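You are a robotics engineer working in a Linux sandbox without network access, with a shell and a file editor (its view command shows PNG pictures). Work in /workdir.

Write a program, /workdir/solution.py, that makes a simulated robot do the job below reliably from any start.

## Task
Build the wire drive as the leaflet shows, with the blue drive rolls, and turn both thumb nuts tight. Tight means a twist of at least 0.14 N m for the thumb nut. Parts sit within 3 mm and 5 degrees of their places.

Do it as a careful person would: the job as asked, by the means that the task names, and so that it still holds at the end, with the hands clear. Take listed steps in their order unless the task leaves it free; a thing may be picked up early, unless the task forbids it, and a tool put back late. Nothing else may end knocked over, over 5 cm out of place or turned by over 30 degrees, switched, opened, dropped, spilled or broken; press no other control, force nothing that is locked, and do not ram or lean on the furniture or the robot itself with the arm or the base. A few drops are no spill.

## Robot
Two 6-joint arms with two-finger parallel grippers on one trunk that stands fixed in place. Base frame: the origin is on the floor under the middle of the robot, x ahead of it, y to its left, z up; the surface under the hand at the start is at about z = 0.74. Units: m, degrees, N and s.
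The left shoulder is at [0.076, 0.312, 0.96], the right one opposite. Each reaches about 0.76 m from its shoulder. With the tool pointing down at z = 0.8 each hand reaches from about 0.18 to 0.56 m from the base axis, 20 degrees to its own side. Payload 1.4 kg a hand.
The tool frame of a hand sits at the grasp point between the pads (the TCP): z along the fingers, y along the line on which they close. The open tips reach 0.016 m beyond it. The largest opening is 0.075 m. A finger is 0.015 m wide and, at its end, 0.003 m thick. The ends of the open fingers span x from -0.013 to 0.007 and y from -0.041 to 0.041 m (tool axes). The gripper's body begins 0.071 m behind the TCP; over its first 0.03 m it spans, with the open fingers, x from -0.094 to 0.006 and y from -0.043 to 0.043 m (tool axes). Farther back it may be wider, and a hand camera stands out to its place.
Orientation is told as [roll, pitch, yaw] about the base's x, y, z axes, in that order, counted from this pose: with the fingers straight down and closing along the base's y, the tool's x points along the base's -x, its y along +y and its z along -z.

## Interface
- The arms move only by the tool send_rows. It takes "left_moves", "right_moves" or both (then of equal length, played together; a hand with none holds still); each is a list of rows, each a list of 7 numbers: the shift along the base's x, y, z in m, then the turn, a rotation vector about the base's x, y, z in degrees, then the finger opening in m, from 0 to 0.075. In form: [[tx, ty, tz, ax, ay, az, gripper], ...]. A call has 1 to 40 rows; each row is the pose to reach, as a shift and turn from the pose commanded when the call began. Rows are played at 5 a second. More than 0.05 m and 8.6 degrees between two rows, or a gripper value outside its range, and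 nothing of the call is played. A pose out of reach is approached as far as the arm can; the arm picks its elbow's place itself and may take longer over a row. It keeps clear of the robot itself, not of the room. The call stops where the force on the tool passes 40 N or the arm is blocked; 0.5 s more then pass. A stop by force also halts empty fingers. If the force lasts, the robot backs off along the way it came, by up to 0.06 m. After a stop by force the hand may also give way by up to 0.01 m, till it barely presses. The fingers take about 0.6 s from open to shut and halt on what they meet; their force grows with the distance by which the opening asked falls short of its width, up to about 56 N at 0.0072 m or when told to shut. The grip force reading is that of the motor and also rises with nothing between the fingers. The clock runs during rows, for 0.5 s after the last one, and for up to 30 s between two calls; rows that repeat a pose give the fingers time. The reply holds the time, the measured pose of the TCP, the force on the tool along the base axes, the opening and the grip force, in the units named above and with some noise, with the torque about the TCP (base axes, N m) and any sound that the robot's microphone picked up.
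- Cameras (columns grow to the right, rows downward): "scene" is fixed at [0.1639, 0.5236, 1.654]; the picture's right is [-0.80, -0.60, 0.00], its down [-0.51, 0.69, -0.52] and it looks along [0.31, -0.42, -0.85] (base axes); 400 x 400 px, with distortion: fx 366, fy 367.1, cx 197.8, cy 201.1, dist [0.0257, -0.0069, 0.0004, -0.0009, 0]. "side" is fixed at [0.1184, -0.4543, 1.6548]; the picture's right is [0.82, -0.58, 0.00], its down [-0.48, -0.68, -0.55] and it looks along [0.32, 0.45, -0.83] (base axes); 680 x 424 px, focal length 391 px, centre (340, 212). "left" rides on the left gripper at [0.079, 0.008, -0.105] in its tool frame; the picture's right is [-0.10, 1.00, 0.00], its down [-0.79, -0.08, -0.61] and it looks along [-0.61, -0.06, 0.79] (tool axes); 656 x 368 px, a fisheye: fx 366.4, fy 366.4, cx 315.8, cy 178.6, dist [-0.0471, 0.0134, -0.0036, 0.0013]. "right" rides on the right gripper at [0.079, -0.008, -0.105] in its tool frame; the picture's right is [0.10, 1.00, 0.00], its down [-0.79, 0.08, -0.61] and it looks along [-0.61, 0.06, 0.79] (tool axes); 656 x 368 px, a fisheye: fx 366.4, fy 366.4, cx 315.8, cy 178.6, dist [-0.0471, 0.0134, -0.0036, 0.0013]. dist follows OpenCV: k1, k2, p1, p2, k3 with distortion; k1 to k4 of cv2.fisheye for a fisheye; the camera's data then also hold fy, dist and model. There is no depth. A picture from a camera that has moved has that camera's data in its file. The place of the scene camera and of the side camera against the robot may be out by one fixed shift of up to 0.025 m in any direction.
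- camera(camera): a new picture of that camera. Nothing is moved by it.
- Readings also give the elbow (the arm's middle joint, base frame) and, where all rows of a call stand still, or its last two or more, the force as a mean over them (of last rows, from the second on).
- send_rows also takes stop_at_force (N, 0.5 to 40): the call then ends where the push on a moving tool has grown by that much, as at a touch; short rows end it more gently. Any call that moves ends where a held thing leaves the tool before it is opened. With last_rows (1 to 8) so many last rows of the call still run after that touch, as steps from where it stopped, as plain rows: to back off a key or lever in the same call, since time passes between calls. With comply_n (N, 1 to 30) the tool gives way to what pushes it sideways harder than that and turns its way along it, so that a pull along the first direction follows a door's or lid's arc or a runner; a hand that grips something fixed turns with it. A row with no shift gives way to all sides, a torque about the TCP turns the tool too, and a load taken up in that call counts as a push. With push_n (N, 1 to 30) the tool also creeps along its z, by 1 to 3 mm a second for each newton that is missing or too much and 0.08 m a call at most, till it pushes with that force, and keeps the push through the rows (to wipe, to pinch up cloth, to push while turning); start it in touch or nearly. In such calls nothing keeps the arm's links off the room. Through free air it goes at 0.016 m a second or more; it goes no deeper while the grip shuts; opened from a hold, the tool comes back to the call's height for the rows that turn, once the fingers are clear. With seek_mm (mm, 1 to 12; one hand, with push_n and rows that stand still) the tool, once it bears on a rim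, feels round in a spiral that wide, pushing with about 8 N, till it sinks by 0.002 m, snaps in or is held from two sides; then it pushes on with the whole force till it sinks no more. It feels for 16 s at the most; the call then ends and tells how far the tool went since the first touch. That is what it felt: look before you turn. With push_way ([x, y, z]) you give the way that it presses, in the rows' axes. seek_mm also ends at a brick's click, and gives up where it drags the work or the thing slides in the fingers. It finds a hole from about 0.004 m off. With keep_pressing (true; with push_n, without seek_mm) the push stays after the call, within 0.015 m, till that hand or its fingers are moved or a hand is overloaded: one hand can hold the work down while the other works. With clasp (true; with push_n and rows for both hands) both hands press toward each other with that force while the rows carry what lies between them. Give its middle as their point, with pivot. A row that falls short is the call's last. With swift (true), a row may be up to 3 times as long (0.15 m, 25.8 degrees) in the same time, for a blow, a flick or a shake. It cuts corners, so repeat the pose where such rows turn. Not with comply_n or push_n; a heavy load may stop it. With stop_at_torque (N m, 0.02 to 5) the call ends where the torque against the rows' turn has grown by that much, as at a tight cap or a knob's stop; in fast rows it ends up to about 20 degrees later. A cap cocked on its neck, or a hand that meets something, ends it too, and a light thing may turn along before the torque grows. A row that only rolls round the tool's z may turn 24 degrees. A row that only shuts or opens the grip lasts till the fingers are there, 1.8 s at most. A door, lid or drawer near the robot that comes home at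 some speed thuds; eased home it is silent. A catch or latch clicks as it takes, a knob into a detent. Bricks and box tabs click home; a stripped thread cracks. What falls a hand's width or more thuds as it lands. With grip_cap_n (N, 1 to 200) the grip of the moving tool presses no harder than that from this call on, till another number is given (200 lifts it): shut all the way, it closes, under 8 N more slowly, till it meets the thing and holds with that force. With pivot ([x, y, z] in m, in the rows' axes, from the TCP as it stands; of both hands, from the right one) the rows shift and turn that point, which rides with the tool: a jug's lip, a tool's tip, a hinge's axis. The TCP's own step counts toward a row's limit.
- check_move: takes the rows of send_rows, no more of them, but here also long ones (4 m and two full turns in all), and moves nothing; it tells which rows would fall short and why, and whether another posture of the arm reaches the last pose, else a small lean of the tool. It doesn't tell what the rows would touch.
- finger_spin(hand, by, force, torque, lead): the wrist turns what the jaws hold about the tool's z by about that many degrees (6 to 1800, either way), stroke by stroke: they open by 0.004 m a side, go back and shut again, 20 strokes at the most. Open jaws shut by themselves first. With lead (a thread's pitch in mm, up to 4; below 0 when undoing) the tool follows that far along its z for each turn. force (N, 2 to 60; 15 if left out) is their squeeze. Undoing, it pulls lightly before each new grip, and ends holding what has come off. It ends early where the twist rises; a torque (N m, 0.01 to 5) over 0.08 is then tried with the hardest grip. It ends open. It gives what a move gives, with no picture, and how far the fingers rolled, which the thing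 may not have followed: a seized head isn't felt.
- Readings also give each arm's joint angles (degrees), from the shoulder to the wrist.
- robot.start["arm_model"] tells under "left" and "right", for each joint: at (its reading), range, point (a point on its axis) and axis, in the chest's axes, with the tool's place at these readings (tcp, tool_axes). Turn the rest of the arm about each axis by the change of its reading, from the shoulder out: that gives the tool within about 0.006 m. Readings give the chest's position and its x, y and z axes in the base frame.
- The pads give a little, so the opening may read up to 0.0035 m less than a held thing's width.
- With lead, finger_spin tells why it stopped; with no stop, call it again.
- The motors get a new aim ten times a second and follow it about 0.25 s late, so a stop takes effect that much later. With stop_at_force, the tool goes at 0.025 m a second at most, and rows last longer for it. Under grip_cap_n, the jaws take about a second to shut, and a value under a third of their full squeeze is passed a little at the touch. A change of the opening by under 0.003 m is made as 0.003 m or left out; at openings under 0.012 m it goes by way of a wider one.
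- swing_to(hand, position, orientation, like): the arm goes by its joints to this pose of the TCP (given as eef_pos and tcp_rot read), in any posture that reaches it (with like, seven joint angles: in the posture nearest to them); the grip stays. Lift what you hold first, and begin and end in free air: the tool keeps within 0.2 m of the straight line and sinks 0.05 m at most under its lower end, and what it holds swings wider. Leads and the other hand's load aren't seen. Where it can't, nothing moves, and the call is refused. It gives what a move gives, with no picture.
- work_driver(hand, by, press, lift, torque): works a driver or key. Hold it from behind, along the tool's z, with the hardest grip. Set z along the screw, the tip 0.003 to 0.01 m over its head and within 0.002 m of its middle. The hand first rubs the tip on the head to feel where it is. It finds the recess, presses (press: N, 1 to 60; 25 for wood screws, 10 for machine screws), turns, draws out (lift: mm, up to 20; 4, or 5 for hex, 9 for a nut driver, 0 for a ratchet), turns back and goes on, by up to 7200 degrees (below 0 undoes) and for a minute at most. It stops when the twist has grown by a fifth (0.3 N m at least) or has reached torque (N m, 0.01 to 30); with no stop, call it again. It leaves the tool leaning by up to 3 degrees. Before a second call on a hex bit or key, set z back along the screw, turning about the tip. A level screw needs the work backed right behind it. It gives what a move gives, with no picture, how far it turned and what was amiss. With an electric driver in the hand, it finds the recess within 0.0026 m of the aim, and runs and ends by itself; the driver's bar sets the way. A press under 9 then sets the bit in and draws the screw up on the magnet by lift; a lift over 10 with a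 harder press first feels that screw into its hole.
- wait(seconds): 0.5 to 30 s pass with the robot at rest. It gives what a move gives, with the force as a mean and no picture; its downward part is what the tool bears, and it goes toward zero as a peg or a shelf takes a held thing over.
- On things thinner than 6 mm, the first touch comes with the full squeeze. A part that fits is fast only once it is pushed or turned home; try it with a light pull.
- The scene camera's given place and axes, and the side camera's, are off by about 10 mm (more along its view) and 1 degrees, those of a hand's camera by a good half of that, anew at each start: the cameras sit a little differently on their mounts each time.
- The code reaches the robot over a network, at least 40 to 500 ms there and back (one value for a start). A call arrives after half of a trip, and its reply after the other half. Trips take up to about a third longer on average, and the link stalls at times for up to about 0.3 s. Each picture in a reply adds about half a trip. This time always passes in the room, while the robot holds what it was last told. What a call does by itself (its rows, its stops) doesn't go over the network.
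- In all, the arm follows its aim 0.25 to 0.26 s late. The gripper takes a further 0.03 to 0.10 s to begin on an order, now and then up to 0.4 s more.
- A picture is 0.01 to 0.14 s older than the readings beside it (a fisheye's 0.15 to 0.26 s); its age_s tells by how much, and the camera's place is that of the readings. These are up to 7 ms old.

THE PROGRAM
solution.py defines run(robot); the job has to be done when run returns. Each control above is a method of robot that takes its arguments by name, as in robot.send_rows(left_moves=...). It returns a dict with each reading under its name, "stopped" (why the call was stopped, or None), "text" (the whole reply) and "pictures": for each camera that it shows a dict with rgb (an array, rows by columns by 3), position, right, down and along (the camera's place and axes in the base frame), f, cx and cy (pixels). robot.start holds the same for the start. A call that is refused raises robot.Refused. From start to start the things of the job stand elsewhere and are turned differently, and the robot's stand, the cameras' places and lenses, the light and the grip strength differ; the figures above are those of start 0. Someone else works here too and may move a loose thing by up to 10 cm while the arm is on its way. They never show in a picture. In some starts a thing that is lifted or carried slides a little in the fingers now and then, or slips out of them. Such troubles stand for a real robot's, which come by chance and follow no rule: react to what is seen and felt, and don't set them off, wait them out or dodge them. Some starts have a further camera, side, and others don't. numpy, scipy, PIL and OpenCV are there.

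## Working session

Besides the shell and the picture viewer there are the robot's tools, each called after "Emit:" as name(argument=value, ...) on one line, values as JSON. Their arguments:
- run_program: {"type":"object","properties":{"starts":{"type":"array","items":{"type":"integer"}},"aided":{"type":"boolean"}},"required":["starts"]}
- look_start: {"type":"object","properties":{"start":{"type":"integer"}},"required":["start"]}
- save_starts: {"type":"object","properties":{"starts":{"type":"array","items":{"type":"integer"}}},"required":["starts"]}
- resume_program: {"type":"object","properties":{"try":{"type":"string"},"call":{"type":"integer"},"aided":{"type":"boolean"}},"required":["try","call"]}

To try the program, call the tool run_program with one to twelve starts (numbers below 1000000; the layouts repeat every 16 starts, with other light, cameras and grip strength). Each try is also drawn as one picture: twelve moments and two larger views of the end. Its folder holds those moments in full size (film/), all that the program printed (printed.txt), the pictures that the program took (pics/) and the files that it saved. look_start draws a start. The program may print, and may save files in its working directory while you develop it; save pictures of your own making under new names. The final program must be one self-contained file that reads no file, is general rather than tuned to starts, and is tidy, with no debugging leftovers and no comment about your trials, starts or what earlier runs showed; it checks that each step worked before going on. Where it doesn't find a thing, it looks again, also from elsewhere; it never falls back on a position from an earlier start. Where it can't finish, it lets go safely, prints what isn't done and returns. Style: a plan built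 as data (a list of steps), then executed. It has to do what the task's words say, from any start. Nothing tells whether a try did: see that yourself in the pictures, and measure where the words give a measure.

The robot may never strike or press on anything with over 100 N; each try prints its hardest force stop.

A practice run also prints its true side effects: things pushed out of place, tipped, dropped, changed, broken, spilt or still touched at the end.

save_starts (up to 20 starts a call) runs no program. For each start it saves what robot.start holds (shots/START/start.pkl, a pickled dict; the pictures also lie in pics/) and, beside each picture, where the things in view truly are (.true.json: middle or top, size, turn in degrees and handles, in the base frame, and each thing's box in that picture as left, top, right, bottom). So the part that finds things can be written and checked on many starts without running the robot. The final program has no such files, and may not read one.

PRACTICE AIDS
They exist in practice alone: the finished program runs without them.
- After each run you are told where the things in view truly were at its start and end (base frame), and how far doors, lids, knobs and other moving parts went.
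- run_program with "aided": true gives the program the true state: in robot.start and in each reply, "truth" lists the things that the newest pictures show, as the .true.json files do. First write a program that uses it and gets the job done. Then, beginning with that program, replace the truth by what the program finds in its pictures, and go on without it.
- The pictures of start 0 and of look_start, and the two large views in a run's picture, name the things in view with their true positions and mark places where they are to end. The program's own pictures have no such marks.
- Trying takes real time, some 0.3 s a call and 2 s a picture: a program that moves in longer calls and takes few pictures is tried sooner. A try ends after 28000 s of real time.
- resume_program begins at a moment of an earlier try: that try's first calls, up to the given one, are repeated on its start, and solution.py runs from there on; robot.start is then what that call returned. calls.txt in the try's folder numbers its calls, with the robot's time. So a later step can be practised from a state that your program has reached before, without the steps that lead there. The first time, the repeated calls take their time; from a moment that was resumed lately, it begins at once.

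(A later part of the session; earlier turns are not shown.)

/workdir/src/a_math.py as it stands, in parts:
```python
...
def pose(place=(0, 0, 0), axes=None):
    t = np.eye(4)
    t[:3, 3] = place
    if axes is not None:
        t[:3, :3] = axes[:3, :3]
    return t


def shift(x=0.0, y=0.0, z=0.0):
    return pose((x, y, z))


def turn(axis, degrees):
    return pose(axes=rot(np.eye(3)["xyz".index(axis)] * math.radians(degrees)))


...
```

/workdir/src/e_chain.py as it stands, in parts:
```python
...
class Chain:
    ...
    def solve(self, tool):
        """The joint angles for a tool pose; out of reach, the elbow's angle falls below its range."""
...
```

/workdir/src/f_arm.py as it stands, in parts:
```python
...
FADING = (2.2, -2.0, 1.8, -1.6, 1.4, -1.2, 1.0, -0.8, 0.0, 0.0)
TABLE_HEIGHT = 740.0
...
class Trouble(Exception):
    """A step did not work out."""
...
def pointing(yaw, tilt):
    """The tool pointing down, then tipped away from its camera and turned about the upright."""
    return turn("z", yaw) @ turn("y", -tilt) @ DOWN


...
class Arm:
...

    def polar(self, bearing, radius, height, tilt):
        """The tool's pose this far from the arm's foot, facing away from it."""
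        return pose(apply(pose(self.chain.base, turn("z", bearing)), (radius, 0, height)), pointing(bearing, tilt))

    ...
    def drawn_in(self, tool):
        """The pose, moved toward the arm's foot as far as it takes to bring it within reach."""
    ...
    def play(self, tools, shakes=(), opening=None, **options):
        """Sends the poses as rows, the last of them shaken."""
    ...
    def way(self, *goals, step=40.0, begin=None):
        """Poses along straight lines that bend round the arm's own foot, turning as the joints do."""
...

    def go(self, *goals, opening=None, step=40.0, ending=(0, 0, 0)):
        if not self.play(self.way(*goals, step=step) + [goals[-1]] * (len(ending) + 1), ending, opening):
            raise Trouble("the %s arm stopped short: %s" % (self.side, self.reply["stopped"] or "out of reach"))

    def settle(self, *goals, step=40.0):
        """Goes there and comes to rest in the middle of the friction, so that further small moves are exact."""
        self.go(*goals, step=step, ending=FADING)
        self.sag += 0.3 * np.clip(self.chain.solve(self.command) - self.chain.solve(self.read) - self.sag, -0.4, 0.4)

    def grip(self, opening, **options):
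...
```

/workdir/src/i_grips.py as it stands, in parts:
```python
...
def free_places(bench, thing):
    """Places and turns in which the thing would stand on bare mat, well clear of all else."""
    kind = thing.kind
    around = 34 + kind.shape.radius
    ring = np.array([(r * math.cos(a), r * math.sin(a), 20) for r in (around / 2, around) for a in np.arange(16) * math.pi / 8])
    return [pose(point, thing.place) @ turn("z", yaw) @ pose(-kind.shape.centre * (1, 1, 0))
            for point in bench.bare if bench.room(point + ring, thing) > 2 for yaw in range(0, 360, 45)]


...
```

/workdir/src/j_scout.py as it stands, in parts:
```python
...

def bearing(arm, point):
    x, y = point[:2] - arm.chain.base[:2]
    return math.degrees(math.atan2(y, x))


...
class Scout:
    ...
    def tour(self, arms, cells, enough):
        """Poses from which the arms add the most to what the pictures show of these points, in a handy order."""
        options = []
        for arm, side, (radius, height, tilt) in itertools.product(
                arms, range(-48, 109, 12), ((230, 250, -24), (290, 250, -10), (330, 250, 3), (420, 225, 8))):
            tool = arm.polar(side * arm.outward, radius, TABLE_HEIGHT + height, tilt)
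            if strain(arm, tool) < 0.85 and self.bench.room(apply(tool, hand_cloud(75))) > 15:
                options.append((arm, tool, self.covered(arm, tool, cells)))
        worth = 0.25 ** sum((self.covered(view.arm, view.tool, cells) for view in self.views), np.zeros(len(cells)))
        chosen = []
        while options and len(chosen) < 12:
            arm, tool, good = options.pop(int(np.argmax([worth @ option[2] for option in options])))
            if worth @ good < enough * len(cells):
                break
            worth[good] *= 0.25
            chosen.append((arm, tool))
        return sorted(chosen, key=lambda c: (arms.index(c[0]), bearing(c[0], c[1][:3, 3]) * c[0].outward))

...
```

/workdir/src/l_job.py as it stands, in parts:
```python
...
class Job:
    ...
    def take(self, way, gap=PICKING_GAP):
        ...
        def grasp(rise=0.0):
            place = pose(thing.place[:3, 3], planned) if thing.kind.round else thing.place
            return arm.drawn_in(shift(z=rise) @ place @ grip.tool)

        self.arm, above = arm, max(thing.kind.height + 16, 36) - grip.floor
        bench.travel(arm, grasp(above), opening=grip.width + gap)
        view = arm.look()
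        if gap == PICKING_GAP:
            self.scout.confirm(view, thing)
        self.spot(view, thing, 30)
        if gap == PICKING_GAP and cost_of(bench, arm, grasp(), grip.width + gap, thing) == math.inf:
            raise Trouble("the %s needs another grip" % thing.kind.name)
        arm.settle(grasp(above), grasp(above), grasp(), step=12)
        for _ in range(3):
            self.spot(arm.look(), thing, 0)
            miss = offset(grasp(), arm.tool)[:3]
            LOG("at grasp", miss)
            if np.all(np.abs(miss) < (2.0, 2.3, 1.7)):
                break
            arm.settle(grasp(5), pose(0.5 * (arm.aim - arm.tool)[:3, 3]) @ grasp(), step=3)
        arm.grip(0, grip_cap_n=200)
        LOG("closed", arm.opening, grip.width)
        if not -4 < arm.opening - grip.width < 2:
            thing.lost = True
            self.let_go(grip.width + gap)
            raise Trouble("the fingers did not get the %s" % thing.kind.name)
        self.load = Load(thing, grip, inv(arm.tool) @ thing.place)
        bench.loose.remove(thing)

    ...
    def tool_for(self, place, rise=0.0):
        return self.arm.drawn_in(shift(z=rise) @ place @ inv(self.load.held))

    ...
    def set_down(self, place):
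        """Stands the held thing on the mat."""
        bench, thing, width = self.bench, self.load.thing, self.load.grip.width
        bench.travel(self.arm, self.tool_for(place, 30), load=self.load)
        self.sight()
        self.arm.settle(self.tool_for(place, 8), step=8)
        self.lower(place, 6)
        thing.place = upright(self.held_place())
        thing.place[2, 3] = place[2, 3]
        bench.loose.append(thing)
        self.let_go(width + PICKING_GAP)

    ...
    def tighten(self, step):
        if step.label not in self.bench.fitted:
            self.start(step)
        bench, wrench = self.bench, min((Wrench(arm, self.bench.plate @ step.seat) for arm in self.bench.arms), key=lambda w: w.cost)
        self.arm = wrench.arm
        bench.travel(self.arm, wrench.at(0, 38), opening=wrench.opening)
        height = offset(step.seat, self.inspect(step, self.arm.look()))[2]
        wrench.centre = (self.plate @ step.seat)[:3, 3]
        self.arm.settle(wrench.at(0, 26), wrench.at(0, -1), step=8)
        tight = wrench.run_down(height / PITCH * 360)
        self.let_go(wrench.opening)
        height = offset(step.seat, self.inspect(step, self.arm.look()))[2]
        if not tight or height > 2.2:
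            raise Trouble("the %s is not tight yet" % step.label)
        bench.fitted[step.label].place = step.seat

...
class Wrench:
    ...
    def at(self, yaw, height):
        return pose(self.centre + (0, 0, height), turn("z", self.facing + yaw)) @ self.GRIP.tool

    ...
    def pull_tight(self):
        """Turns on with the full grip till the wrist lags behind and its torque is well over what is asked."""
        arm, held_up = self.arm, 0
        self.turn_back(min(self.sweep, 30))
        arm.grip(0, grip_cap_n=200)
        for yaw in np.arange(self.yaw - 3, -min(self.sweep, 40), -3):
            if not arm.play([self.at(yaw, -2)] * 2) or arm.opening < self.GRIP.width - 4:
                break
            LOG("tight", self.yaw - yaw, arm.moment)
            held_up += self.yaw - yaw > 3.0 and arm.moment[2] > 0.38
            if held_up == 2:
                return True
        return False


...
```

```bash
cd /workdir; python3 - <<'E'
import re
def sub(f,a,b):
    s=open(f).read();assert s.count(a)==1,(f,a,s.count(a));open(f,'w').write(s.replace(a,b))
sub('src/j_scout.py','''        for arm, side, (radius, height, tilt) in itertools.product(
                arms, range(-48, 109, 12), ((230, 250, -24), (290, 250, -10), (330, 250, 3), (420, 225, 8))):
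            tool = arm.polar(side * arm.outward, radius, TABLE_HEIGHT + height, tilt)
''','''        for arm, side, (radius, height, tilt, yaw) in itertools.product(arms, range(-48, 109, 12), LOOKOUTS):
            tool = arm.polar(side * arm.outward, radius, TABLE_HEIGHT + height, tilt, yaw)
''')
sub('src/j_scout.py','''def bearing(arm, point):''','''# The tool's distance from the arm's foot, its height over the table, its tilt and its turn.
LOOKOUTS = ((230, 175, -8, 0), (260, 200, 0, 80), (260, 200, 0, -80), (330, 250, 3, 0), (420, 225, 8, 0))


def bearing(arm, point):''')
sub('src/f_arm.py','''    def polar(self, bearing, radius, height, tilt):''','''    def polar(self, bearing, radius, height, tilt, yaw=0):''')
sub('src/f_arm.py','''pointing(bearing, tilt))''','''pointing(bearing + yaw, tilt))''')
sub('src/f_arm.py','''    def go(self, *goals, opening=None, step=40.0, ending=(0, 0, 0)):
        if not self.play(self.way(*goals, step=step) + [goals[-1]] * (len(ending) + 1), ending, opening):
            raise Trouble("the %s arm stopped short: %s" % (self.side, self.reply["stopped"] or "out of reach"))

    def settle(self, *goals, step=40.0):
        """Goes there and comes to rest in the middle of the friction, so that further small moves are exact."""
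        self.go(*goals, step=step, ending=FADING)
        self.sag += 0.3 * np.clip(self.chain.solve(self.command) - self.chain.solve(self.read) - self.sag, -0.4, 0.4)
''','''    def follow(self, tools, shakes=(), opening=None):
        if not self.play(tools, shakes, opening):
            raise Trouble("the %s arm stopped short: %s" % (self.side, self.reply["stopped"] or "out of reach"))

    def go(self, *goals, opening=None, step=40.0):
        self.follow(self.way(*goals, step=step) + [goals[-1]] * 4, opening=opening)

    def settle(self, *goals, step=3.5):
        """Creeps there and comes to rest in the middle of the friction, so that further small moves are exact."""
        tools = self.way(*goals, step=step)
        self.follow(tools + [goals[-1]] * len(FADING), np.r_[1.3 * (-1.0) ** np.arange(len(tools), 0, -1), FADING])
        miss = self.chain.solve(self.command) - self.chain.solve(self.read) - self.sag
        if np.abs(miss).max() < 1.0:
            self.sag += 0.3 * np.clip(miss, -0.4, 0.4)
''')
sub('src/l_job.py','''        arm.settle(grasp(above), grasp(above), grasp(), step=12)
''','''        arm.settle(grasp(above - 3), grasp())
''')
sub('src/l_job.py','''            arm.settle(grasp(5), pose(0.5 * (arm.aim - arm.tool)[:3, 3]) @ grasp(), step=3)
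''','''            if miss[2] < -6:
                arm.settle(arm.drawn_in(shift(z=above - 5) @ arm.aim), grasp(above - 5), grasp(above - 5), grasp())
            else:
                arm.settle(grasp(5), pose(0.5 * (arm.aim - arm.tool)[:3, 3]) @ grasp())
''')
sub('src/l_job.py','''self.arm.settle(self.tool_for(place, 8), step=8)''','''self.arm.settle(self.tool_for(place, 8), step=6)''')
sub('src/l_job.py','''self.arm.settle(wrench.at(0, 26), wrench.at(0, -1), step=8)''','''self.arm.settle(wrench.at(0, 26), wrench.at(0, -1), step=4)''')
sub('src/l_job.py','''        for yaw in np.arange(self.yaw - 3, -min(self.sweep, 40), -3):''','''        for yaw in np.arange(self.yaw - 3, -min(self.sweep, 40), -2.5):''')
sub('src/l_job.py','''            held_up += self.yaw - yaw > 3.0 and arm.moment[2] > 0.38
            if held_up == 2:
''','''            lag, torque = self.yaw - yaw, arm.moment[2]
            held_up += lag > 3.0 and torque > 0.38
            if held_up == 5 or lag > 3.6 and torque > 0.52:
''')
sub('src/i_grips.py','''    ring = np.array([(r * math.cos(a), r * math.sin(a), 20) for r in (around / 2, around) for a in np.arange(16) * math.pi / 8])''','''    ring = np.array([(r * math.cos(a), r * math.sin(a), 6) for r in np.linspace(0, around, 5) for a in np.arange(24) * math.pi / 12])''')
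E
grep -n "settle\|ending" src/*.py; python3 dev/t_way.py 0 2 8 13
```

```text
src/f_arm.py:170:    def settle(self, *goals, step=3.5):
src/l_job.py:80:        arm.settle(grasp(above - 3), grasp())
src/l_job.py:88:                arm.settle(arm.drawn_in(shift(z=above - 5) @ arm.aim), grasp(above - 5), grasp(above - 5), grasp())
src/l_job.py:90:                arm.settle(grasp(5), pose(0.5 * (arm.aim - arm.tool)[:3, 3]) @ grasp())
src/l_job.py:143:        self.arm.settle(self.tool_for(place, 8), step=6)
src/l_job.py:171:        arm.settle(self.tool_for(pose(frame @ (-2, aside, entry + 6)) @ goal), step=6)
src/l_job.py:281:        self.arm.settle(wrench.at(0, 26), wrench.at(0, -1), step=4)
--- 0 14
tensioner [ 624. -191.] right 3.3 tilt 32 135 11.0 [11. 60. 66. 21. 90.  0.] [ 38.  25. 133.  -7. 104.  24.] RELAY [360. -95.] 4.8
tensioner [360. -95.] left 3.3 tilt 24 90 15.7 [54. 48. 84. 24. 97. 19.] [23. 44. 80. 33. 99. 21.]  7.6
--- 2 15
tensioner [598. -66.] right 3.7 tilt 32 90 11.0 [24. 63. 60. 24. 92.  3.] [ 61.  57.  70.  27. 110.  37.] RELAY [357. 161.] 4.7
tensioner [357. 161.] left 3.4 tilt 24 90 15.7 [ 29.  23. 130.  11. 108.  47.] [23. 44. 80. 33. 99. 21.]  7.3
tensioner [ 665. -181.] right 2.6 tilt 40 135 11.0 [11. 64. 62. 13. 91.  1.] [ 22.  27. 134. -17.  69. -26.] RELAY [ 396. -115.] 2.0
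tensioner [ 396. -115.] right 2.0 tilt 24 90 15.7 [ 30.  29. 119.   8.  98.  19.] [ 33.  57.  57.  46. 102.  31.]  3.6
--- 8 15
--- 13 15
tensioner [544. -70.] right 3.6 tilt 24 150 15.7 [ 23.  62.  59.  42.  73. -43.] [ 40.  30. 118.   8.  96.  15.] RELAY [361. -54.] 5.5
tensioner [361. -54.] left 3.2 tilt 24 90 15.7 [51. 42. 96. 18. 95. 14.] [23. 44. 80. 33. 99. 21.]  9.0
tensioner [ 725. -212.] right 3.5 tilt 46 105 11.0 [ 8. 77. 39. 17. 91.  1.] [ 42.  24. 148. -39.  83.  -6.] RELAY [321. -46.] 1.7
tensioner [321. -46.] right 2.0 tilt 24 90 15.7 [ 45.  26. 125.   4.  93.   8.] [ 33.  57.  57.  46. 102.  31.]  3.2
```

Emit:
run_program(starts=[49,51,53,54,55,57,61,72])

```text
start 49: the program ran to its end; ended at 1271 s after 477 calls; force stops 0; side effects: none; picture: runs/030_start49/film.png
truly, at the start (base frame, m): small gear middle [0.353, 0.11, 0.749], turned -75.0 degrees; large gear middle [0.493, 0.162, 0.75], turned -62.0 degrees; drive roll middle [0.557, -0.055, 0.746], turned -105.0 degrees; left-hand pressure arm middle [0.543, 0.388, 0.761], turned -70.0 degrees; tensioner middle [0.622, -0.127, 0.752], turned -85.0 degrees; large gear middle [0.333, 0.271, 0.75], turned -79.0 degrees; drive roll middle [0.531, -0.315, 0.746], turned -105.0 degrees; right-hand pressure arm middle [0.599, 0.252, 0.761], turned -116.0 degrees; tensioner middle [0.644, -0.227, 0.752], turned -98.0 degrees; middle wire guide middle [0.529, 0.22, 0.757], turned -75.0 degrees; inlet guide middle [0.49, 0.236, 0.757], turned -96.0 degrees; thumb nut middle [0.465, -0.158, 0.747], turned -84.0 degrees; thumb nut middle [0.458, -0.293, 0.747], turned -90.0 degrees; drive roll middle [0.463, -0.215, 0.746], turned -90.0 degrees
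truly, at the end (base frame, m): small gear middle [0.47, 0.05, 0.799], turned -75.0 degrees; large gear middle [0.482, 0.019, 0.8], turned 4.0 degrees; drive roll middle [0.482, 0.019, 0.804], turned 10.0 degrees; left-hand pressure arm middle [0.531, 0.092, 0.811], turned -89.0 degrees; tensioner middle [0.551, -0.02, 0.802], turned -90.0 degrees; large gear middle [0.483, 0.081, 0.8], turned -118.0 degrees; drive roll middle [0.483, 0.082, 0.804], turned 40.0 degrees; right-hand pressure arm middle [0.531, 0.008, 0.811], turned -90.0 degrees; tensioner middle [0.551, 0.12, 0.802], turned -90.0 degrees; middle wire guide middle [0.503, 0.05, 0.801], turned -90.0 degrees; inlet guide middle [0.503, 0.12, 0.801], turned -89.0 degrees; thumb nut middle [0.483, 0.019, 0.818], turned -48.0 degrees; thumb nut middle [0.483, 0.081, 0.818], turned -29.0 degrees; drive roll middle [0.463, -0.215, 0.746], turned -90.0 degrees

start 51: the program ran to its end; ended at 1542 s after 636 calls; force stops 0; side effects: none; picture: runs/030_start51/film.png
truly, at the start (base frame, m): small gear middle [0.518, 0.21, 0.749], turned -113.0 degrees; large gear middle [0.362, 0.165, 0.75], turned -78.0 degrees; drive roll middle [0.401, -0.157, 0.746], turned -84.0 degrees; left-hand pressure arm middle [0.652, 0.414, 0.761], turned -92.0 degrees; tensioner middle [0.635, -0.025, 0.752], turned -106.0 degrees; large gear middle [0.438, 0.281, 0.75], turned -78.0 degrees; drive roll middle [0.542, -0.295, 0.746], turned -71.0 degrees; right-hand pressure arm middle [0.67, 0.272, 0.761], turned -56.0 degrees; tensioner middle [0.636, -0.231, 0.752], turned -117.0 degrees; middle wire guide middle [0.451, 0.172, 0.757], turned -56.0 degrees; inlet guide middle [0.514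, 0.34, 0.757], turned -99.0 degrees; thumb nut middle [0.54, -0.189, 0.747], turned -84.0 degrees; thumb nut middle [0.389, -0.221, 0.747], turned -112.0 degrees; drive roll middle [0.463, -0.215, 0.746], turned -90.0 degrees; drive roll middle [0.538, -0.14, 0.746], turned -90.0 degrees
truly, at the end (base frame, m): small gear middle [0.47, 0.05, 0.799], turned -124.0 degrees; large gear middle [0.483, 0.081, 0.8], turned -84.0 degrees; drive roll middle [0.483, 0.019, 0.804], turned -17.0 degrees; left-hand pressure arm middle [0.539, 0.101, 0.811], turned -86.0 degrees; tensioner middle [0.635, -0.025, 0.752], turned -106.0 degrees; large gear middle [0.482, 0.019, 0.8], turned -97.0 degrees; drive roll middle [0.482, 0.082, 0.804], turned 67.0 degrees; right-hand pressure arm middle [0.67, 0.272, 0.761], turned -56.0 degrees; tensioner middle [0.636, -0.231, 0.752], turned -117.0 degrees; middle wire guide middle [0.503, 0.05, 0.801], turned -89.0 degrees; inlet guide middle [0.503, 0.12, 0.801], turned -90.0 degrees; thumb nut middle [0.483, 0.019, 0.818], turned -14.0 degrees; thumb nut middle [0.483, 0.081, 0.818], turned -59.0 degrees; drive roll middle [0.463, -0.215, 0.746], turned -90.0 degrees

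start 53: the program ran to its end; ended at 957 s after 373 calls; force stops 0; side effects: none; picture: runs/030_start53/film.png
truly, at the start (base frame, m): small gear middle [0.341, 0.16, 0.749], turned -58.0 degrees; large gear middle [0.487, 0.282, 0.75], turned -93.0 degrees; drive roll middle [0.464, -0.134, 0.746], turned -95.0 degrees; left-hand pressure arm middle [0.59, 0.419, 0.761], turned -86.0 degrees; tensioner middle [0.573, -0.065, 0.752], turned -105.0 degrees; large gear middle [0.494, 0.42, 0.75], turned -119.0 degrees; drive roll middle [0.552, -0.336, 0.746], turned -88.0 degrees; right-hand pressure arm middle [0.605, 0.285, 0.761], turned -89.0 degrees; tensioner middle [0.68, -0.215, 0.752], turned -86.0 degrees; middle wire guide middle [0.511, 0.197, 0.757], turned -103.0 degrees; inlet guide middle [0.568, 0.166, 0.757], turned -52.0 degrees; thumb nut middle [0.642, -0.139, 0.747], turned -72.0 degrees; thumb nut middle [0.393, -0.263, 0.747], turned -70.0 degrees; drive roll middle [0.463, -0.215, 0.746], turned -90.0 degrees
truly, at the end (base frame, m): small gear middle [0.469, 0.05, 0.799], turned -51.0 degrees; large gear middle [0.483, 0.019, 0.8], turned -105.0 degrees; drive roll middle [0.483, 0.081, 0.804], turned 56.0 degrees; left-hand pressure arm middle [0.59, 0.419, 0.761], turned -86.0 degrees; tensioner middle [0.573, -0.065, 0.752], turned -105.0 degrees; large gear middle [0.482, 0.081, 0.8], turned 176.0 degrees; drive roll middle [0.483, 0.02, 0.804], turned -149.0 degrees; right-hand pressure arm middle [0.605, 0.285, 0.761], turned -89.0 degrees; tensioner middle [0.68, -0.215, 0.752], turned -86.0 degrees; middle wire guide middle [0.503, 0.05, 0.801], turned -89.0 degrees; inlet guide middle [0.503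, 0.12, 0.801], turned -90.0 degrees; thumb nut middle [0.483, 0.019, 0.818], turned -29.0 degrees; thumb nut middle [0.483, 0.081, 0.818], turned -1.0 degrees; drive roll middle [0.463, -0.215, 0.746], turned -90.0 degrees

start 54: the program ran to its end; ended at 1465 s after 644 calls; force stops 0; side effects: none; picture: runs/030_start54/film.png
truly, at the start (base frame, m): small gear middle [0.56, 0.218, 0.749], turned -121.0 degrees; large gear middle [0.413, 0.184, 0.75], turned -90.0 degrees; drive roll middle [0.387, -0.036, 0.746], turned -83.0 degrees; left-hand pressure arm middle [0.641, 0.409, 0.761], turned -95.0 degrees; tensioner middle [0.549, -0.066, 0.752], turned -59.0 degrees; large gear middle [0.366, 0.33, 0.75], turned -99.0 degrees; drive roll middle [0.563, -0.305, 0.746], turned -102.0 degrees; right-hand pressure arm middle [0.637, 0.155, 0.761], turned -64.0 degrees; tensioner middle [0.629, -0.21, 0.752], turned -69.0 degrees; middle wire guide middle [0.506, 0.238, 0.757], turned -92.0 degrees; inlet guide middle [0.506, 0.181, 0.757], turned -68.0 degrees; thumb nut middle [0.524, -0.242, 0.747], turned -69.0 degrees; thumb nut middle [0.401, -0.165, 0.747], turned -111.0 degrees; drive roll middle [0.463, -0.215, 0.746], turned -90.0 degrees
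truly, at the end (base frame, m): small gear middle [0.469, 0.05, 0.799], turned -141.0 degrees; large gear middle [0.482, 0.081, 0.8], turned -123.0 degrees; drive roll middle [0.482, 0.081, 0.804], turned -18.0 degrees; left-hand pressure arm middle [0.543, 0.099, 0.811], turned -87.0 degrees; tensioner middle [0.549, -0.066, 0.752], turned -59.0 degrees; large gear middle [0.483, 0.019, 0.8], turned -123.0 degrees; drive roll middle [0.483, 0.019, 0.804], turned 97.0 degrees; right-hand pressure arm middle [0.637, 0.155, 0.761], turned -64.0 degrees; tensioner middle [0.629, -0.21, 0.752], turned -69.0 degrees; middle wire guide middle [0.503, 0.05, 0.801], turned -90.0 degrees; inlet guide middle [0.503, 0.12, 0.801], turned -90.0 degrees; thumb nut middle [0.483, 0.081, 0.818], turned -28.0 degrees; thumb nut middle [0.483, 0.019, 0.818], turned -71.0 degrees; drive roll middle [0.463, -0.215, 0.746], turned -90.0 degrees

start 55: the program ran to its end; ended at 1920 s after 771 calls; force stops 0; side effects: none; picture: runs/030_start55/film.png
truly, at the start (base frame, m): small gear middle [0.339, 0.107, 0.749], turned -107.0 degrees; large gear middle [0.373, 0.215, 0.75], turned -77.0 degrees; drive roll middle [0.376, -0.128, 0.746], turned -123.0 degrees; left-hand pressure arm middle [0.63, 0.424, 0.761], turned -86.0 degrees; tensioner middle [0.645, -0.131, 0.752], turned -91.0 degrees; large gear middle [0.462, 0.374, 0.75], turned -87.0 degrees; drive roll middle [0.533, -0.338, 0.746], turned -84.0 degrees; right-hand pressure arm middle [0.661, 0.169, 0.761], turned -79.0 degrees; tensioner middle [0.694, -0.255, 0.752], turned -115.0 degrees; middle wire guide middle [0.525, 0.2, 0.757], turned -106.0 degrees; inlet guide middle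 [0.42, 0.277, 0.757], turned -90.0 degrees; thumb nut middle [0.517, -0.194, 0.747], turned -116.0 degrees; thumb nut middle [0.337, -0.28, 0.747], turned -121.0 degrees; drive roll middle [0.463, -0.215, 0.746], turned -90.0 degrees; drive roll middle [0.538, -0.14, 0.746], turned -90.0 degrees
truly, at the end (base frame, m): small gear middle [0.47, 0.05, 0.799], turned -104.0 degrees; large gear middle [0.483, 0.019, 0.8], turned -96.0 degrees; drive roll middle [0.482, 0.082, 0.804], turned -33.0 degrees; left-hand pressure arm middle [0.544, 0.095, 0.811], turned -87.0 degrees; tensioner middle [0.645, -0.131, 0.752], turned -91.0 degrees; large gear middle [0.483, 0.081, 0.8], turned -149.0 degrees; drive roll middle [0.482, 0.02, 0.804], turned -3.0 degrees; right-hand pressure arm middle [0.661, 0.169, 0.761], turned -79.0 degrees; tensioner middle [0.694, -0.255, 0.752], turned -115.0 degrees; middle wire guide middle [0.503, 0.05, 0.801], turned -90.0 degrees; inlet guide middle [0.503, 0.119, 0.801], turned -90.0 degrees; thumb nut middle [0.483, 0.081, 0.818], turned -63.0 degrees; thumb nut middle [0.483, 0.019, 0.818], turned -55.0 degrees; drive roll middle [0.463, -0.215, 0.746], turned -90.0 degrees

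start 57: the program ran to its end; ended at 1156 s after 463 calls; force stops 0; side effects: none; picture: runs/030_start57/film.png
truly, at the start (base frame, m): small gear middle [0.357, 0.128, 0.749], turned -100.0 degrees; large gear middle [0.408, 0.274, 0.75], turned -83.0 degrees; drive roll middle [0.467, -0.141, 0.746], turned -114.0 degrees; left-hand pressure arm middle [0.579, 0.417, 0.761], turned -83.0 degrees; tensioner middle [0.567, -0.063, 0.752], turned -68.0 degrees; large gear middle [0.437, 0.41, 0.75], turned -82.0 degrees; drive roll middle [0.405, -0.213, 0.746], turned -97.0 degrees; right-hand pressure arm middle [0.639, 0.296, 0.761], turned -124.0 degrees; tensioner middle [0.549, -0.288, 0.752], turned -71.0 degrees; middle wire guide middle [0.572, 0.207, 0.757], turned -118.0 degrees; inlet guide middle [0.418, 0.194, 0.757], turned -127.0 degrees; thumb nut middle [0.674, -0.126, 0.747], turned -72.0 degrees; thumb nut middle [0.371, -0.283, 0.747], turned -110.0 degrees; drive roll middle [0.463, -0.215, 0.746], turned -90.0 degrees; drive roll middle [0.538, -0.14, 0.746], turned -90.0 degrees
truly, at the end (base frame, m): small gear middle [0.469, 0.05, 0.799], turned -103.0 degrees; large gear middle [0.483, 0.081, 0.8], turned -136.0 degrees; drive roll middle [0.483, 0.019, 0.804], turned 23.0 degrees; left-hand pressure arm middle [0.531, 0.092, 0.811], turned -89.0 degrees; tensioner middle [0.551, -0.02, 0.802], turned -91.0 degrees; large gear middle [0.483, 0.019, 0.8], turned -125.0 degrees; drive roll middle [0.483, 0.082, 0.804], turned 41.0 degrees; right-hand pressure arm middle [0.531, 0.008, 0.811], turned -91.0 degrees; tensioner middle [0.551, 0.12, 0.802], turned -90.0 degrees; middle wire guide middle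 [0.503, 0.05, 0.801], turned -90.0 degrees; inlet guide middle [0.503, 0.119, 0.801], turned -90.0 degrees; thumb nut middle [0.483, 0.019, 0.818], turned -66.0 degrees; thumb nut middle [0.483, 0.081, 0.818], turned -38.0 degrees; drive roll middle [0.463, -0.215, 0.746], turned -90.0 degrees

start 61: the program ran to its end; ended at 1491 s after 607 calls; force stops 0; side effects: none; picture: runs/030_start61/film.png
truly, at the start (base frame, m): small gear middle [0.348, 0.1, 0.749], turned -65.0 degrees; large gear middle [0.392, 0.266, 0.75], turned -116.0 degrees; drive roll middle [0.393, -0.082, 0.746], turned -59.0 degrees; left-hand pressure arm middle [0.59, 0.384, 0.761], turned -55.0 degrees; tensioner middle [0.573, -0.065, 0.752], turned -81.0 degrees; large gear middle [0.485, 0.405, 0.75], turned -87.0 degrees; drive roll middle [0.549, -0.303, 0.746], turned -101.0 degrees; right-hand pressure arm middle [0.606, 0.237, 0.761], turned -119.0 degrees; tensioner middle [0.754, -0.217, 0.752], turned -99.0 degrees; middle wire guide middle [0.416, 0.145, 0.757], turned -77.0 degrees; inlet guide middle [0.478, 0.304, 0.757], turned -83.0 degrees; thumb nut middle [0.621, -0.138, 0.747], turned -77.0 degrees; thumb nut middle [0.338, -0.249, 0.747], turned -77.0 degrees; drive roll middle [0.463, -0.215, 0.746], turned -90.0 degrees; drive roll middle [0.538, -0.14, 0.746], turned -90.0 degrees
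truly, at the end (base frame, m): small gear middle [0.47, 0.05, 0.799], turned -43.0 degrees; large gear middle [0.482, 0.081, 0.8], turned -171.0 degrees; drive roll middle [0.482, 0.081, 0.804], turned 69.0 degrees; left-hand pressure arm middle [0.531, 0.092, 0.811], turned -89.0 degrees; tensioner middle [0.551, 0.12, 0.802], turned -90.0 degrees; large gear middle [0.483, 0.019, 0.8], turned -117.0 degrees; drive roll middle [0.483, 0.02, 0.804], turned 143.0 degrees; right-hand pressure arm middle [0.531, 0.008, 0.811], turned -91.0 degrees; tensioner middle [0.754, -0.217, 0.752], turned -99.0 degrees; middle wire guide middle [0.503, 0.05, 0.801], turned -90.0 degrees; inlet guide middle [0.503, 0.119, 0.801], turned -90.0 degrees; thumb nut middle [0.483, 0.019, 0.818], turned -23.0 degrees; thumb nut middle [0.483, 0.081, 0.818], turned 5.0 degrees; drive roll middle [0.463, -0.215, 0.746], turned -90.0 degrees

start 72: the program ran to its end; ended at 1004 s after 365 calls; force stops 0; side effects: none; picture: runs/030_start72/film.png
truly, at the start (base frame, m): small gear middle [0.449, -0.149, 0.749], turned -158.0 degrees; large gear middle [0.396, -0.111, 0.75], turned -113.0 degrees; drive roll middle [0.24, -0.327, 0.746], turned -121.0 degrees; left-hand pressure arm middle [0.659, -0.134, 0.761], turned -134.0 degrees; tensioner middle [0.348, -0.458, 0.752], turned -153.0 degrees; large gear middle [0.579, -0.104, 0.75], turned -118.0 degrees; drive roll middle [0.218, -0.618, 0.746], turned -137.0 degrees; right-hand pressure arm middle [0.605, -0.246, 0.761], turned -137.0 degrees; tensioner middle [0.35, -0.579, 0.752], turned -160.0 degrees; middle wire guide middle [0.51, -0.264, 0.757], turned -131.0 degrees; inlet guide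 middle [0.499, -0.182, 0.757], turned -115.0 degrees; thumb nut middle [0.258, -0.41, 0.747], turned -165.0 degrees; thumb nut middle [0.1, -0.488, 0.747], turned -139.0 degrees; drive roll middle [0.282, -0.479, 0.746], turned -135.0 degrees; drive roll middle [0.176, -0.479, 0.746], turned -135.0 degrees; leaflet middle [0.63, -0.452, 0.873], turned -137.0 degrees
truly, at the end (base frame, m): small gear middle [0.368, -0.297, 0.799], turned -177.0 degrees; large gear middle [0.399, -0.284, 0.8], turned -157.0 degrees; drive roll middle [0.354, -0.328, 0.804], turned -1.0 degrees; left-hand pressure arm middle [0.659, -0.134, 0.761], turned -134.0 degrees; tensioner middle [0.348, -0.458, 0.752], turned -153.0 degrees; large gear middle [0.355, -0.328, 0.8], turned -148.0 degrees; drive roll middle [0.399, -0.283, 0.804], turned -65.0 degrees; right-hand pressure arm middle [0.605, -0.246, 0.761], turned -137.0 degrees; tensioner middle [0.35, -0.579, 0.752], turned -160.0 degrees; middle wire guide middle [0.349, -0.192, 0.757], turned -175.0 degrees; inlet guide middle [0.499, -0.182, 0.757], turned -115.0 degrees; thumb nut middle [0.399, -0.284, 0.818], turned -80.0 degrees; thumb nut middle [0.355, -0.328, 0.818], turned -102.0 degrees; drive roll middle [0.282, -0.479, 0.746], turned -135.0 degrees; drive roll middle [0.176, -0.479, 0.746], turned -135.0 degrees; leaflet middle [0.63, -0.452, 0.873], turned -137.0 degrees
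```

```bash
cd /workdir; for s in 51 53; do echo "=== $s"; grep -n -E "^[a-zA-Z]|!!|SLID" runs/030_start$s/out.txt | cut -c1-200 | head -30; done; awk '/DONE 10/{f=1} f' runs/030_start51/out.txt | head -70 | cut -c1-180;  awk '/DONE 10/{f=1} f' runs/030_start53/out.txt | head -40 | cut -c1-180
```

```text
=== 51
54:   !! 68 send_rows stopped in row 7 (left hand): the held thing left the tool; the commanded pose is now the measured one []
55:fit left large gear: the left arm stopped short: stopped in row 7 (left hand): the held thing left the tool; the commanded pose is now the measured one
94:fit left blue roll: something has been moved
161:   !! 221 send_rows stopped in row 6 (left hand): the torque grew by the amount asked; the commanded pose is now the measured one []
202:   !! 299 send_rows stopped in row 7 (right hand): the torque grew by the amount asked; the commanded pose is now the measured one []
220:[322 775s] sight 0.57 [-0.22 -0.63  0.05 -0.54 -0.25 -0.1 ] slid 0.63 SLID [-0.68 -0.62  0.23 -0.52  1.16 -0.09] plate [ 2.63  0.26 -0.14]
225:[328 788s] sight 0.69 [-0.54  0.21  0.34  0.09  0.06  0.04] slid 0.76 SLID [ 6.74  0.06 -3.46 -0.05 -1.72 -0.  ] plate [ 0.88  0.72 -0.51]
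257:[365 867s] sight 0.24 [-0.48 -2.77  0.27 -1.    0.65  0.4 ] slid 0.40 SLID [  0.05  -9.08   1.4  -13.44   0.18   0.08] plate [ 0.85 -0.8  -0.54]
263:fit left pressure arm: the left pressure arm is not on the plate
264:fit left pressure arm: a left pressure arm was not found
265:fit left pressure arm: a left pressure arm was not found
266:fit left pressure arm: a left pressure arm was not found
267:fit left pressure arm: a left pressure arm was not found
268:fit left pressure arm: a left pressure arm was not found
270:fit left pressure arm: a left pressure arm was not found
271:Stopped: gave up after 7 tries
272:Not done: fit left pressure arm, fit right pressure arm, fit left tensioner, fit right tensioner
=== 53
39:[53 131s] sight 0.41 [ 0.11 -0.06 -0.01 -0.1  -0.02  1.21] slid 0.47 SLID [ 1.13 -1.67 -1.33 -1.45 -1.08  1.1 ] plate [ 1.12  0.13 -0.54]
135:   !! 192 send_rows stopped in row 6 (left hand): the torque grew by the amount asked; the commanded pose is now the measured one []
186:   !! 283 send_rows stopped in row 6 (left hand): the torque grew by the amount asked; the commanded pose is now the measured one []
206:[306 805s] sight 0.50 [ 0.02 -0.1   0.07  0.06 -0.46  0.02] slid 0.58 SLID [ 0.18 -0.1   0.15  0.09 -1.28  0.03] plate [ 2.74 -1.61 -0.25]
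221:[323 841s] sight 0.41 [ 0.22 -0.18  0.32 -0.   -0.33 -0.01] slid 0.48 SLID [ 1.4  -0.2   0.02  0.   -3.19  0.03] plate [-0.44 -1.32  0.28]
233:fit left pressure arm: something has been moved
238:fit left pressure arm: something has been moved
243:fit left pressure arm: something has been moved
248:fit left pressure arm: something has been moved
253:fit left pressure arm: something has been moved
258:fit left pressure arm: something has been moved
263:fit left pressure arm: something has been moved
264:Stopped: gave up after 7 tries
265:Not done: fit left pressure arm, fit right pressure arm, fit left tensioner, fit right tensioner
[351 831s] DONE 10 fit inlet guide real 1242 cpu 72
[351 831s] WAY left pressure arm [677. 384.] left 2.48 tilt 40 closing 90 30.0 
[353 836s] spot left pressure arm 30 0.62 [ 1.08  0.2   0.94  0.27 -0.23 -0.44]
[355 841s] spot left pressure arm 0 0.58 [ 1.72  1.07  0.32  0.07 -0.15 -0.2 ]
[355 841s] at grasp [-0.12  1.61 -1.4 ]
[356 842s] closed 23.20 23.70
[358 848s] sight 0.57 [ 0.72 -0.16  0.22  0.32 -0.59 -0.11] slid 0.57 plate [0.31 0.06 0.37]
[360 851s] sight 0.56 [-0.02 -0.02 -0.04 -0.03  0.05 -0.  ] slid 0.56 plate [0.26 0.22 0.34]
[361 855s] felt from [-13.4    4.4   20.42]
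[362 860s] felt to 0 28.90 [-12.63   5.32  17.31]
[363 864s] lower [-11.94  -3.55   8.62   0.05   2.48   0.87]
[364 867s] lower [-14.02  10.04   8.54   2.31   2.12   1.9 ]
[365 867s] sight 0.24 [-0.48 -2.77  0.27 -1.    0.65  0.4 ] slid 0.40 SLID [  0.05  -9.08   1.4  -13.44   0.18   0.08] plate [ 0.85 -0.8  -0.54]
[365 867s] pushed [-14.27   1.9   10.41 -11.16   2.02   2.3 ]
[366 873s] lower [-10.04  12.13  -0.18   2.74   0.56   2.45]
[367 873s] sight 0.48 [ 0.06 -0.73  0.35 -1.44 -0.44  0.05] slid 0.50 plate [ 0.06 -0.44 -0.71]
[367 873s] pushed [-9.25 10.99  0.18  1.21  0.05  2.57]
[371 878s] INSPECT left pressure arm 0.16 [-0.68 -0.21  0.59  1.78 -0.76  8.21]
fit left pressure arm: the left pressure arm is not on the plate
fit left pressure arm: a left pressure arm was not found
fit left pressure arm: a left pressure arm was not found
fit left pressure arm: a left pressure arm was not found
fit left pressure arm: a left pressure arm was not found
fit left pressure arm: a left pressure arm was not found
[596 1447s] found left pressure arm 0.00 [145.81 330.23 741.31] 150.34
fit left pressure arm: a left pressure arm was not found
Stopped: gave up after 7 tries
Not done: fit left pressure arm, fit right pressure arm, fit left tensioner, fit right tensioner
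[333 862s] DONE 10 fit inlet guide real 1226 cpu 61
[333 862s] WAY left pressure arm [606. 393.] left 0.77 tilt 24 closing 90 30.0 
[335 868s] confirm left pressure arm 0.80 0.66 [ 2. -4.]
[335 868s] confirm right pressure arm 0.93 0.44 [ 12. -14.]
fit left pressure arm: something has been moved
[339 878s] found right pressure arm 0.48 [617.38 310.38 737.2 ] -88.25
[339 878s] WAY left pressure arm [606. 393.] left 0.77 tilt 24 closing 90 30.0 
[341 882s] confirm left pressure arm 0.79 0.63 [ 2. -8.]
[341 882s] confirm right pressure arm 0.94 0.45 [ 14. -20.]
fit left pressure arm: something has been moved
[345 891s] found right pressure arm 0.48 [617.39 310.56 737.35] -88.04
[345 891s] WAY left pressure arm [606. 393.] left 0.77 tilt 24 closing 90 30.0 
[347 896s] confirm left pressure arm 0.90 0.71 [ 4. -8.]
[347 896s] confirm right pressure arm 0.93 0.41 [ 14. -22.]
fit left pressure arm: something has been moved
[351 905s] found right pressure arm 0.49 [617.65 310.66 737.34] -88.15
[351 905s] WAY left pressure arm [606. 393.] left 0.77 tilt 24 closing 90 30.0 
[353 910s] confirm left pressure arm 0.86 0.70 [ 4. -8.]
[353 910s] confirm right pressure arm 0.93 0.42 [ 14. -20.]
fit left pressure arm: something has been moved
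[357 918s] found right pressure arm 0.47 [617.7  310.46 738.06] -88.23
[357 918s] WAY left pressure arm [606. 393.] left 0.77 tilt 24 closing 90 30.0 
[359 923s] confirm left pressure arm 0.87 0.71 [ 4. -8.]
[359 923s] confirm right pressure arm 0.92 0.41 [ 14. -20.]
fit left pressure arm: something has been moved
[363 932s] found right pressure arm 0.47 [617.09 310.41 737.97] -88.33
[363 932s] WAY left pressure arm [606. 393.] left 0.77 tilt 24 closing 90 30.0 
[365 937s] confirm left pressure arm 0.77 0.65 [ 2. -8.]
[365 937s] confirm right pressure arm 0.95 0.44 [ 12. -20.]
fit left pressure arm: something has been moved
[369 946s] found right pressure arm 0.48 [617.25 310.47 737.9 ] -88.13
[369 946s] WAY left pressure arm [606. 393.] left 0.77 tilt 24 closing 90 30.0 
[371 950s] confirm left pressure arm 0.88 0.71 [ 4. -8.]
[371 950s] confirm right pressure arm 0.93 0.41 [ 14. -20.]
fit left pressure arm: something has been moved
Stopped: gave up after 7 tries
Not done: fit left pressure arm, fit right pressure arm, fit left tensioner, fit right tensioner
```

```bash
cd /workdir; for s in 49 54 55 57 61 72; do echo "=== $s"; grep -n -E "^[a-zA-Z]|!!|SLID" runs/030_start$s/out.txt | grep -v "torque grew" | cut -c1-170 | head -16; done
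```

```text
=== 49
114:start left thumb nut: something has been moved
219:[321 849s] sight 0.62 [ 0.12  0.26  0.15  0.21  1.19 -0.01] slid 0.73 SLID [ 2.76  0.24 -1.29  0.06  0.81 -0.01] plate [ 1.63 -0.12 -0.34]
229:[332 872s] sight 0.48 [ 0.04 -0.18 -0.07  0.04 -0.03 -0.01] slid 0.56 SLID [ 1.2  -0.2   2.96 -0.09 -6.2  -0.  ] plate [ 2.16 -0.52 -0.73]
251:fit inlet guide: the inlet guide did not go in
323:[447 1194s] sight 0.37 [-0.16 -1.27  1.2   0.03  0.17  0.88] slid 0.48 SLID [-0.14 -0.67 -0.13 -3.59  0.2  -0.65] plate [-1.38  2.01 -0.56]
347:The wire drive is built.
=== 54
212:[312 760s] sight 0.56 [ 0.25  0.52 -0.04  0.99 -0.13  0.13] slid 0.63 SLID [ 3.91 -0.04 -2.03  0.08 -0.61  0.01] plate [ 1.64 -0.41 -0.27]
251:[355 855s] sight 0.22 [-0.47 -2.58  0.19 -2.42  0.68 -0.04] slid 0.46 SLID [-0.2  -5.98  0.65 -9.82  0.04 -0.29] plate [ 2.53  0.37 -0.13]
254:[357 862s] sight 0.28 [ 0.08 -2.23  0.14 -2.37  0.16 -0.04] slid 0.44 SLID [ 0.18 -3.34  0.44 -5.91 -0.23 -0.08] plate [ 0.7 -1.1  0.2]
257:fit left pressure arm: the left pressure arm is not on the plate
258:fit left pressure arm: a left pressure arm was not found
259:fit left pressure arm: a left pressure arm was not found
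260:fit left pressure arm: a left pressure arm was not found
261:fit left pressure arm: a left pressure arm was not found
262:fit left pressure arm: a left pressure arm was not found
263:fit left pressure arm: a left pressure arm was not found
264:Stopped: gave up after 7 tries
265:Not done: fit left pressure arm, fit right pressure arm, fit left tensioner, fit right tensioner
=== 55
72:[90 224s] sight 0.31 [-0.49  0.38  0.64  0.18  0.6  -0.27] slid 0.37 SLID [ 0.79 -0.56 -0.41 -0.88 -1.35 -0.3 ] plate [ 1.97  0.07 -0.83]
236:[349 879s] sight 0.45 [ 0.04  0.1   0.02  0.34  0.34 -0.01] slid 0.52 SLID [ 0.76  0.05 -0.3   0.22 -0.53  0.01] plate [ 3.   -1.35 -0.09]
272:fit inlet guide: the inlet guide did not go in
281:[406 1030s] sight 0.42 [ 0.58  0.15  0.41  0.2  -0.09 -0.05] slid 0.52 SLID [ 0.51  0.08  3.06  0.15 -4.21 -0.05] plate [ 2.79 -1.7  -0.74]
303:fit inlet guide: the inlet guide did not go in
314:[450 1155s] sight 0.45 [-0.07 -0.14  0.46 -0.06 -0.53 -0.04] slid 0.50 SLID [ 0.65 -0.11  1.5  -0.04 -3.66 -0.01] plate [ 2.36 -1.15 -0.39]
340:[478 1226s] sight 0.22 [-0.29 -3.39  1.56 -1.18  0.02  0.17] slid 0.46 SLID [ -0.01  -7.34   0.88 -11.26  -0.18  -0.07] plate [ 2.56 -0.58  0.15]
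346:fit left pressure arm: the left pressure arm is not on the plate
347:fit left pressure arm: a left pressure arm was not found
352:fit left pressure arm: a left pressure arm was not found
355:fit left pressure arm: a left pressure arm was not found
356:fit left pressure arm: a left pressure arm was not found
358:fit left pressure arm: a left pressure arm was not found
360:fit left pressure arm: a left pressure arm was not found
361:Stopped: gave up after 7 tries
362:Not done: fit left pressure arm, fit right pressure arm, fit left tensioner, fit right tensioner
=== 57
40:[52 126s] sight 0.39 [ 0.21 -0.08 -0.14 -0.01  0.01  0.88] slid 0.45 SLID [ 2.27 -1.29 -1.95 -0.77 -1.45  1.  ] plate [ 0.82  0.74 -0.33]
230:[331 823s] sight 0.58 [ 0.1  -0.09  0.29 -0.06  1.22  0.  ] slid 0.63 SLID [-0.61 -0.05  0.78 -0.09 -0.65  0.02] plate [ 1.06  0.07 -0.03]
342:The wire drive is built.
=== 61
32:fit small gear: something has been moved
125:fit right blue roll: the right blue roll did not go in
149:start left thumb nut: something has been moved
172:[215 519s] sight 0.41 [-0.05 -0.03  0.26  0.27 -0.76  0.  ] slid 0.47 SLID [ 0.94  0.26 -0.03  1.   -4.17  0.  ] plate [ 1.83 -1.46  1.74]
185:[231 566s] sight 0.34 [ 0.15  0.05  0.22  0.08 -0.65  0.  ] slid 0.42 SLID [ 1.32  0.39 -0.32  0.8  -4.04  0.  ] plate [-2.43  0.48 -2.23]
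197:start left thumb nut: the thread did not take the left thumb nut
198:[245 604s] sight 0.40 [ 0.09 -0.08  0.19  0.17 -0.98 -0.  ] slid 0.45 SLID [ 0.98  0.17 -0.06  0.85 -4.09 -0.01] plate [-0.32  0.72  1.03]
302:[431 1046s] sight 0.50 [-0.23 -0.09  0.46  0.08 -0.05 -0.13] slid 0.55 SLID [ 0.41 -0.05  3.02 -0.19 -5.27 -0.1 ] plate [ 2.34 -0.64 -0.73]
322:fit inlet guide: the inlet guide did not go down
333:[466 1135s] sight 0.45 [-0.08  0.31  0.61  0.3  -0.66 -0.22] slid 0.55 SLID [ 0.62  0.31  1.41  0.24 -3.49 -0.17] plate [ 2.49 -1.18 -0.63]
390:fit left tensioner: something has been moved
413:[560 1376s] sight 0.34 [ 0.17  0.05 -0.28 -0.06 -0.2   0.35] slid 0.42 SLID [ 0.02 -0.93 -4.31  4.33  0.    0.34] plate [-1.47  0.88 -0.58]
421:fit right tensioner: the tensioner is not where it was seen
425:fit right tensioner: something has been moved
429:fit right tensioner: something has been moved
433:fit right tensioner: something has been moved
=== 72
51:fit left large gear: something has been moved
203:fit middle guide: the middle guide needs another grip
208:fit middle guide: the middle guide is not where it was seen
214:fit middle guide: the middle guide needs another grip
219:fit middle guide: the middle guide is not where it was seen
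226:fit middle guide: the middle guide needs another grip
231:fit middle guide: the middle guide is not where it was seen
242:[328 894s] sight 0.53 [ 2.31 -0.34  1.    0.03 -0.78 -0.1 ] slid 0.60 SLID [ 3.55 -0.35  2.2   0.07  2.51 -0.12] plate [ 0.87 -0.68 -0.22]
264:fit middle guide: the middle guide did not go in
265:Stopped: gave up after 7 tries
268:Not done: fit middle guide, fit inlet guide, fit left pressure arm, fit right pressure arm, fit left tensioner, fit right tensioner
```

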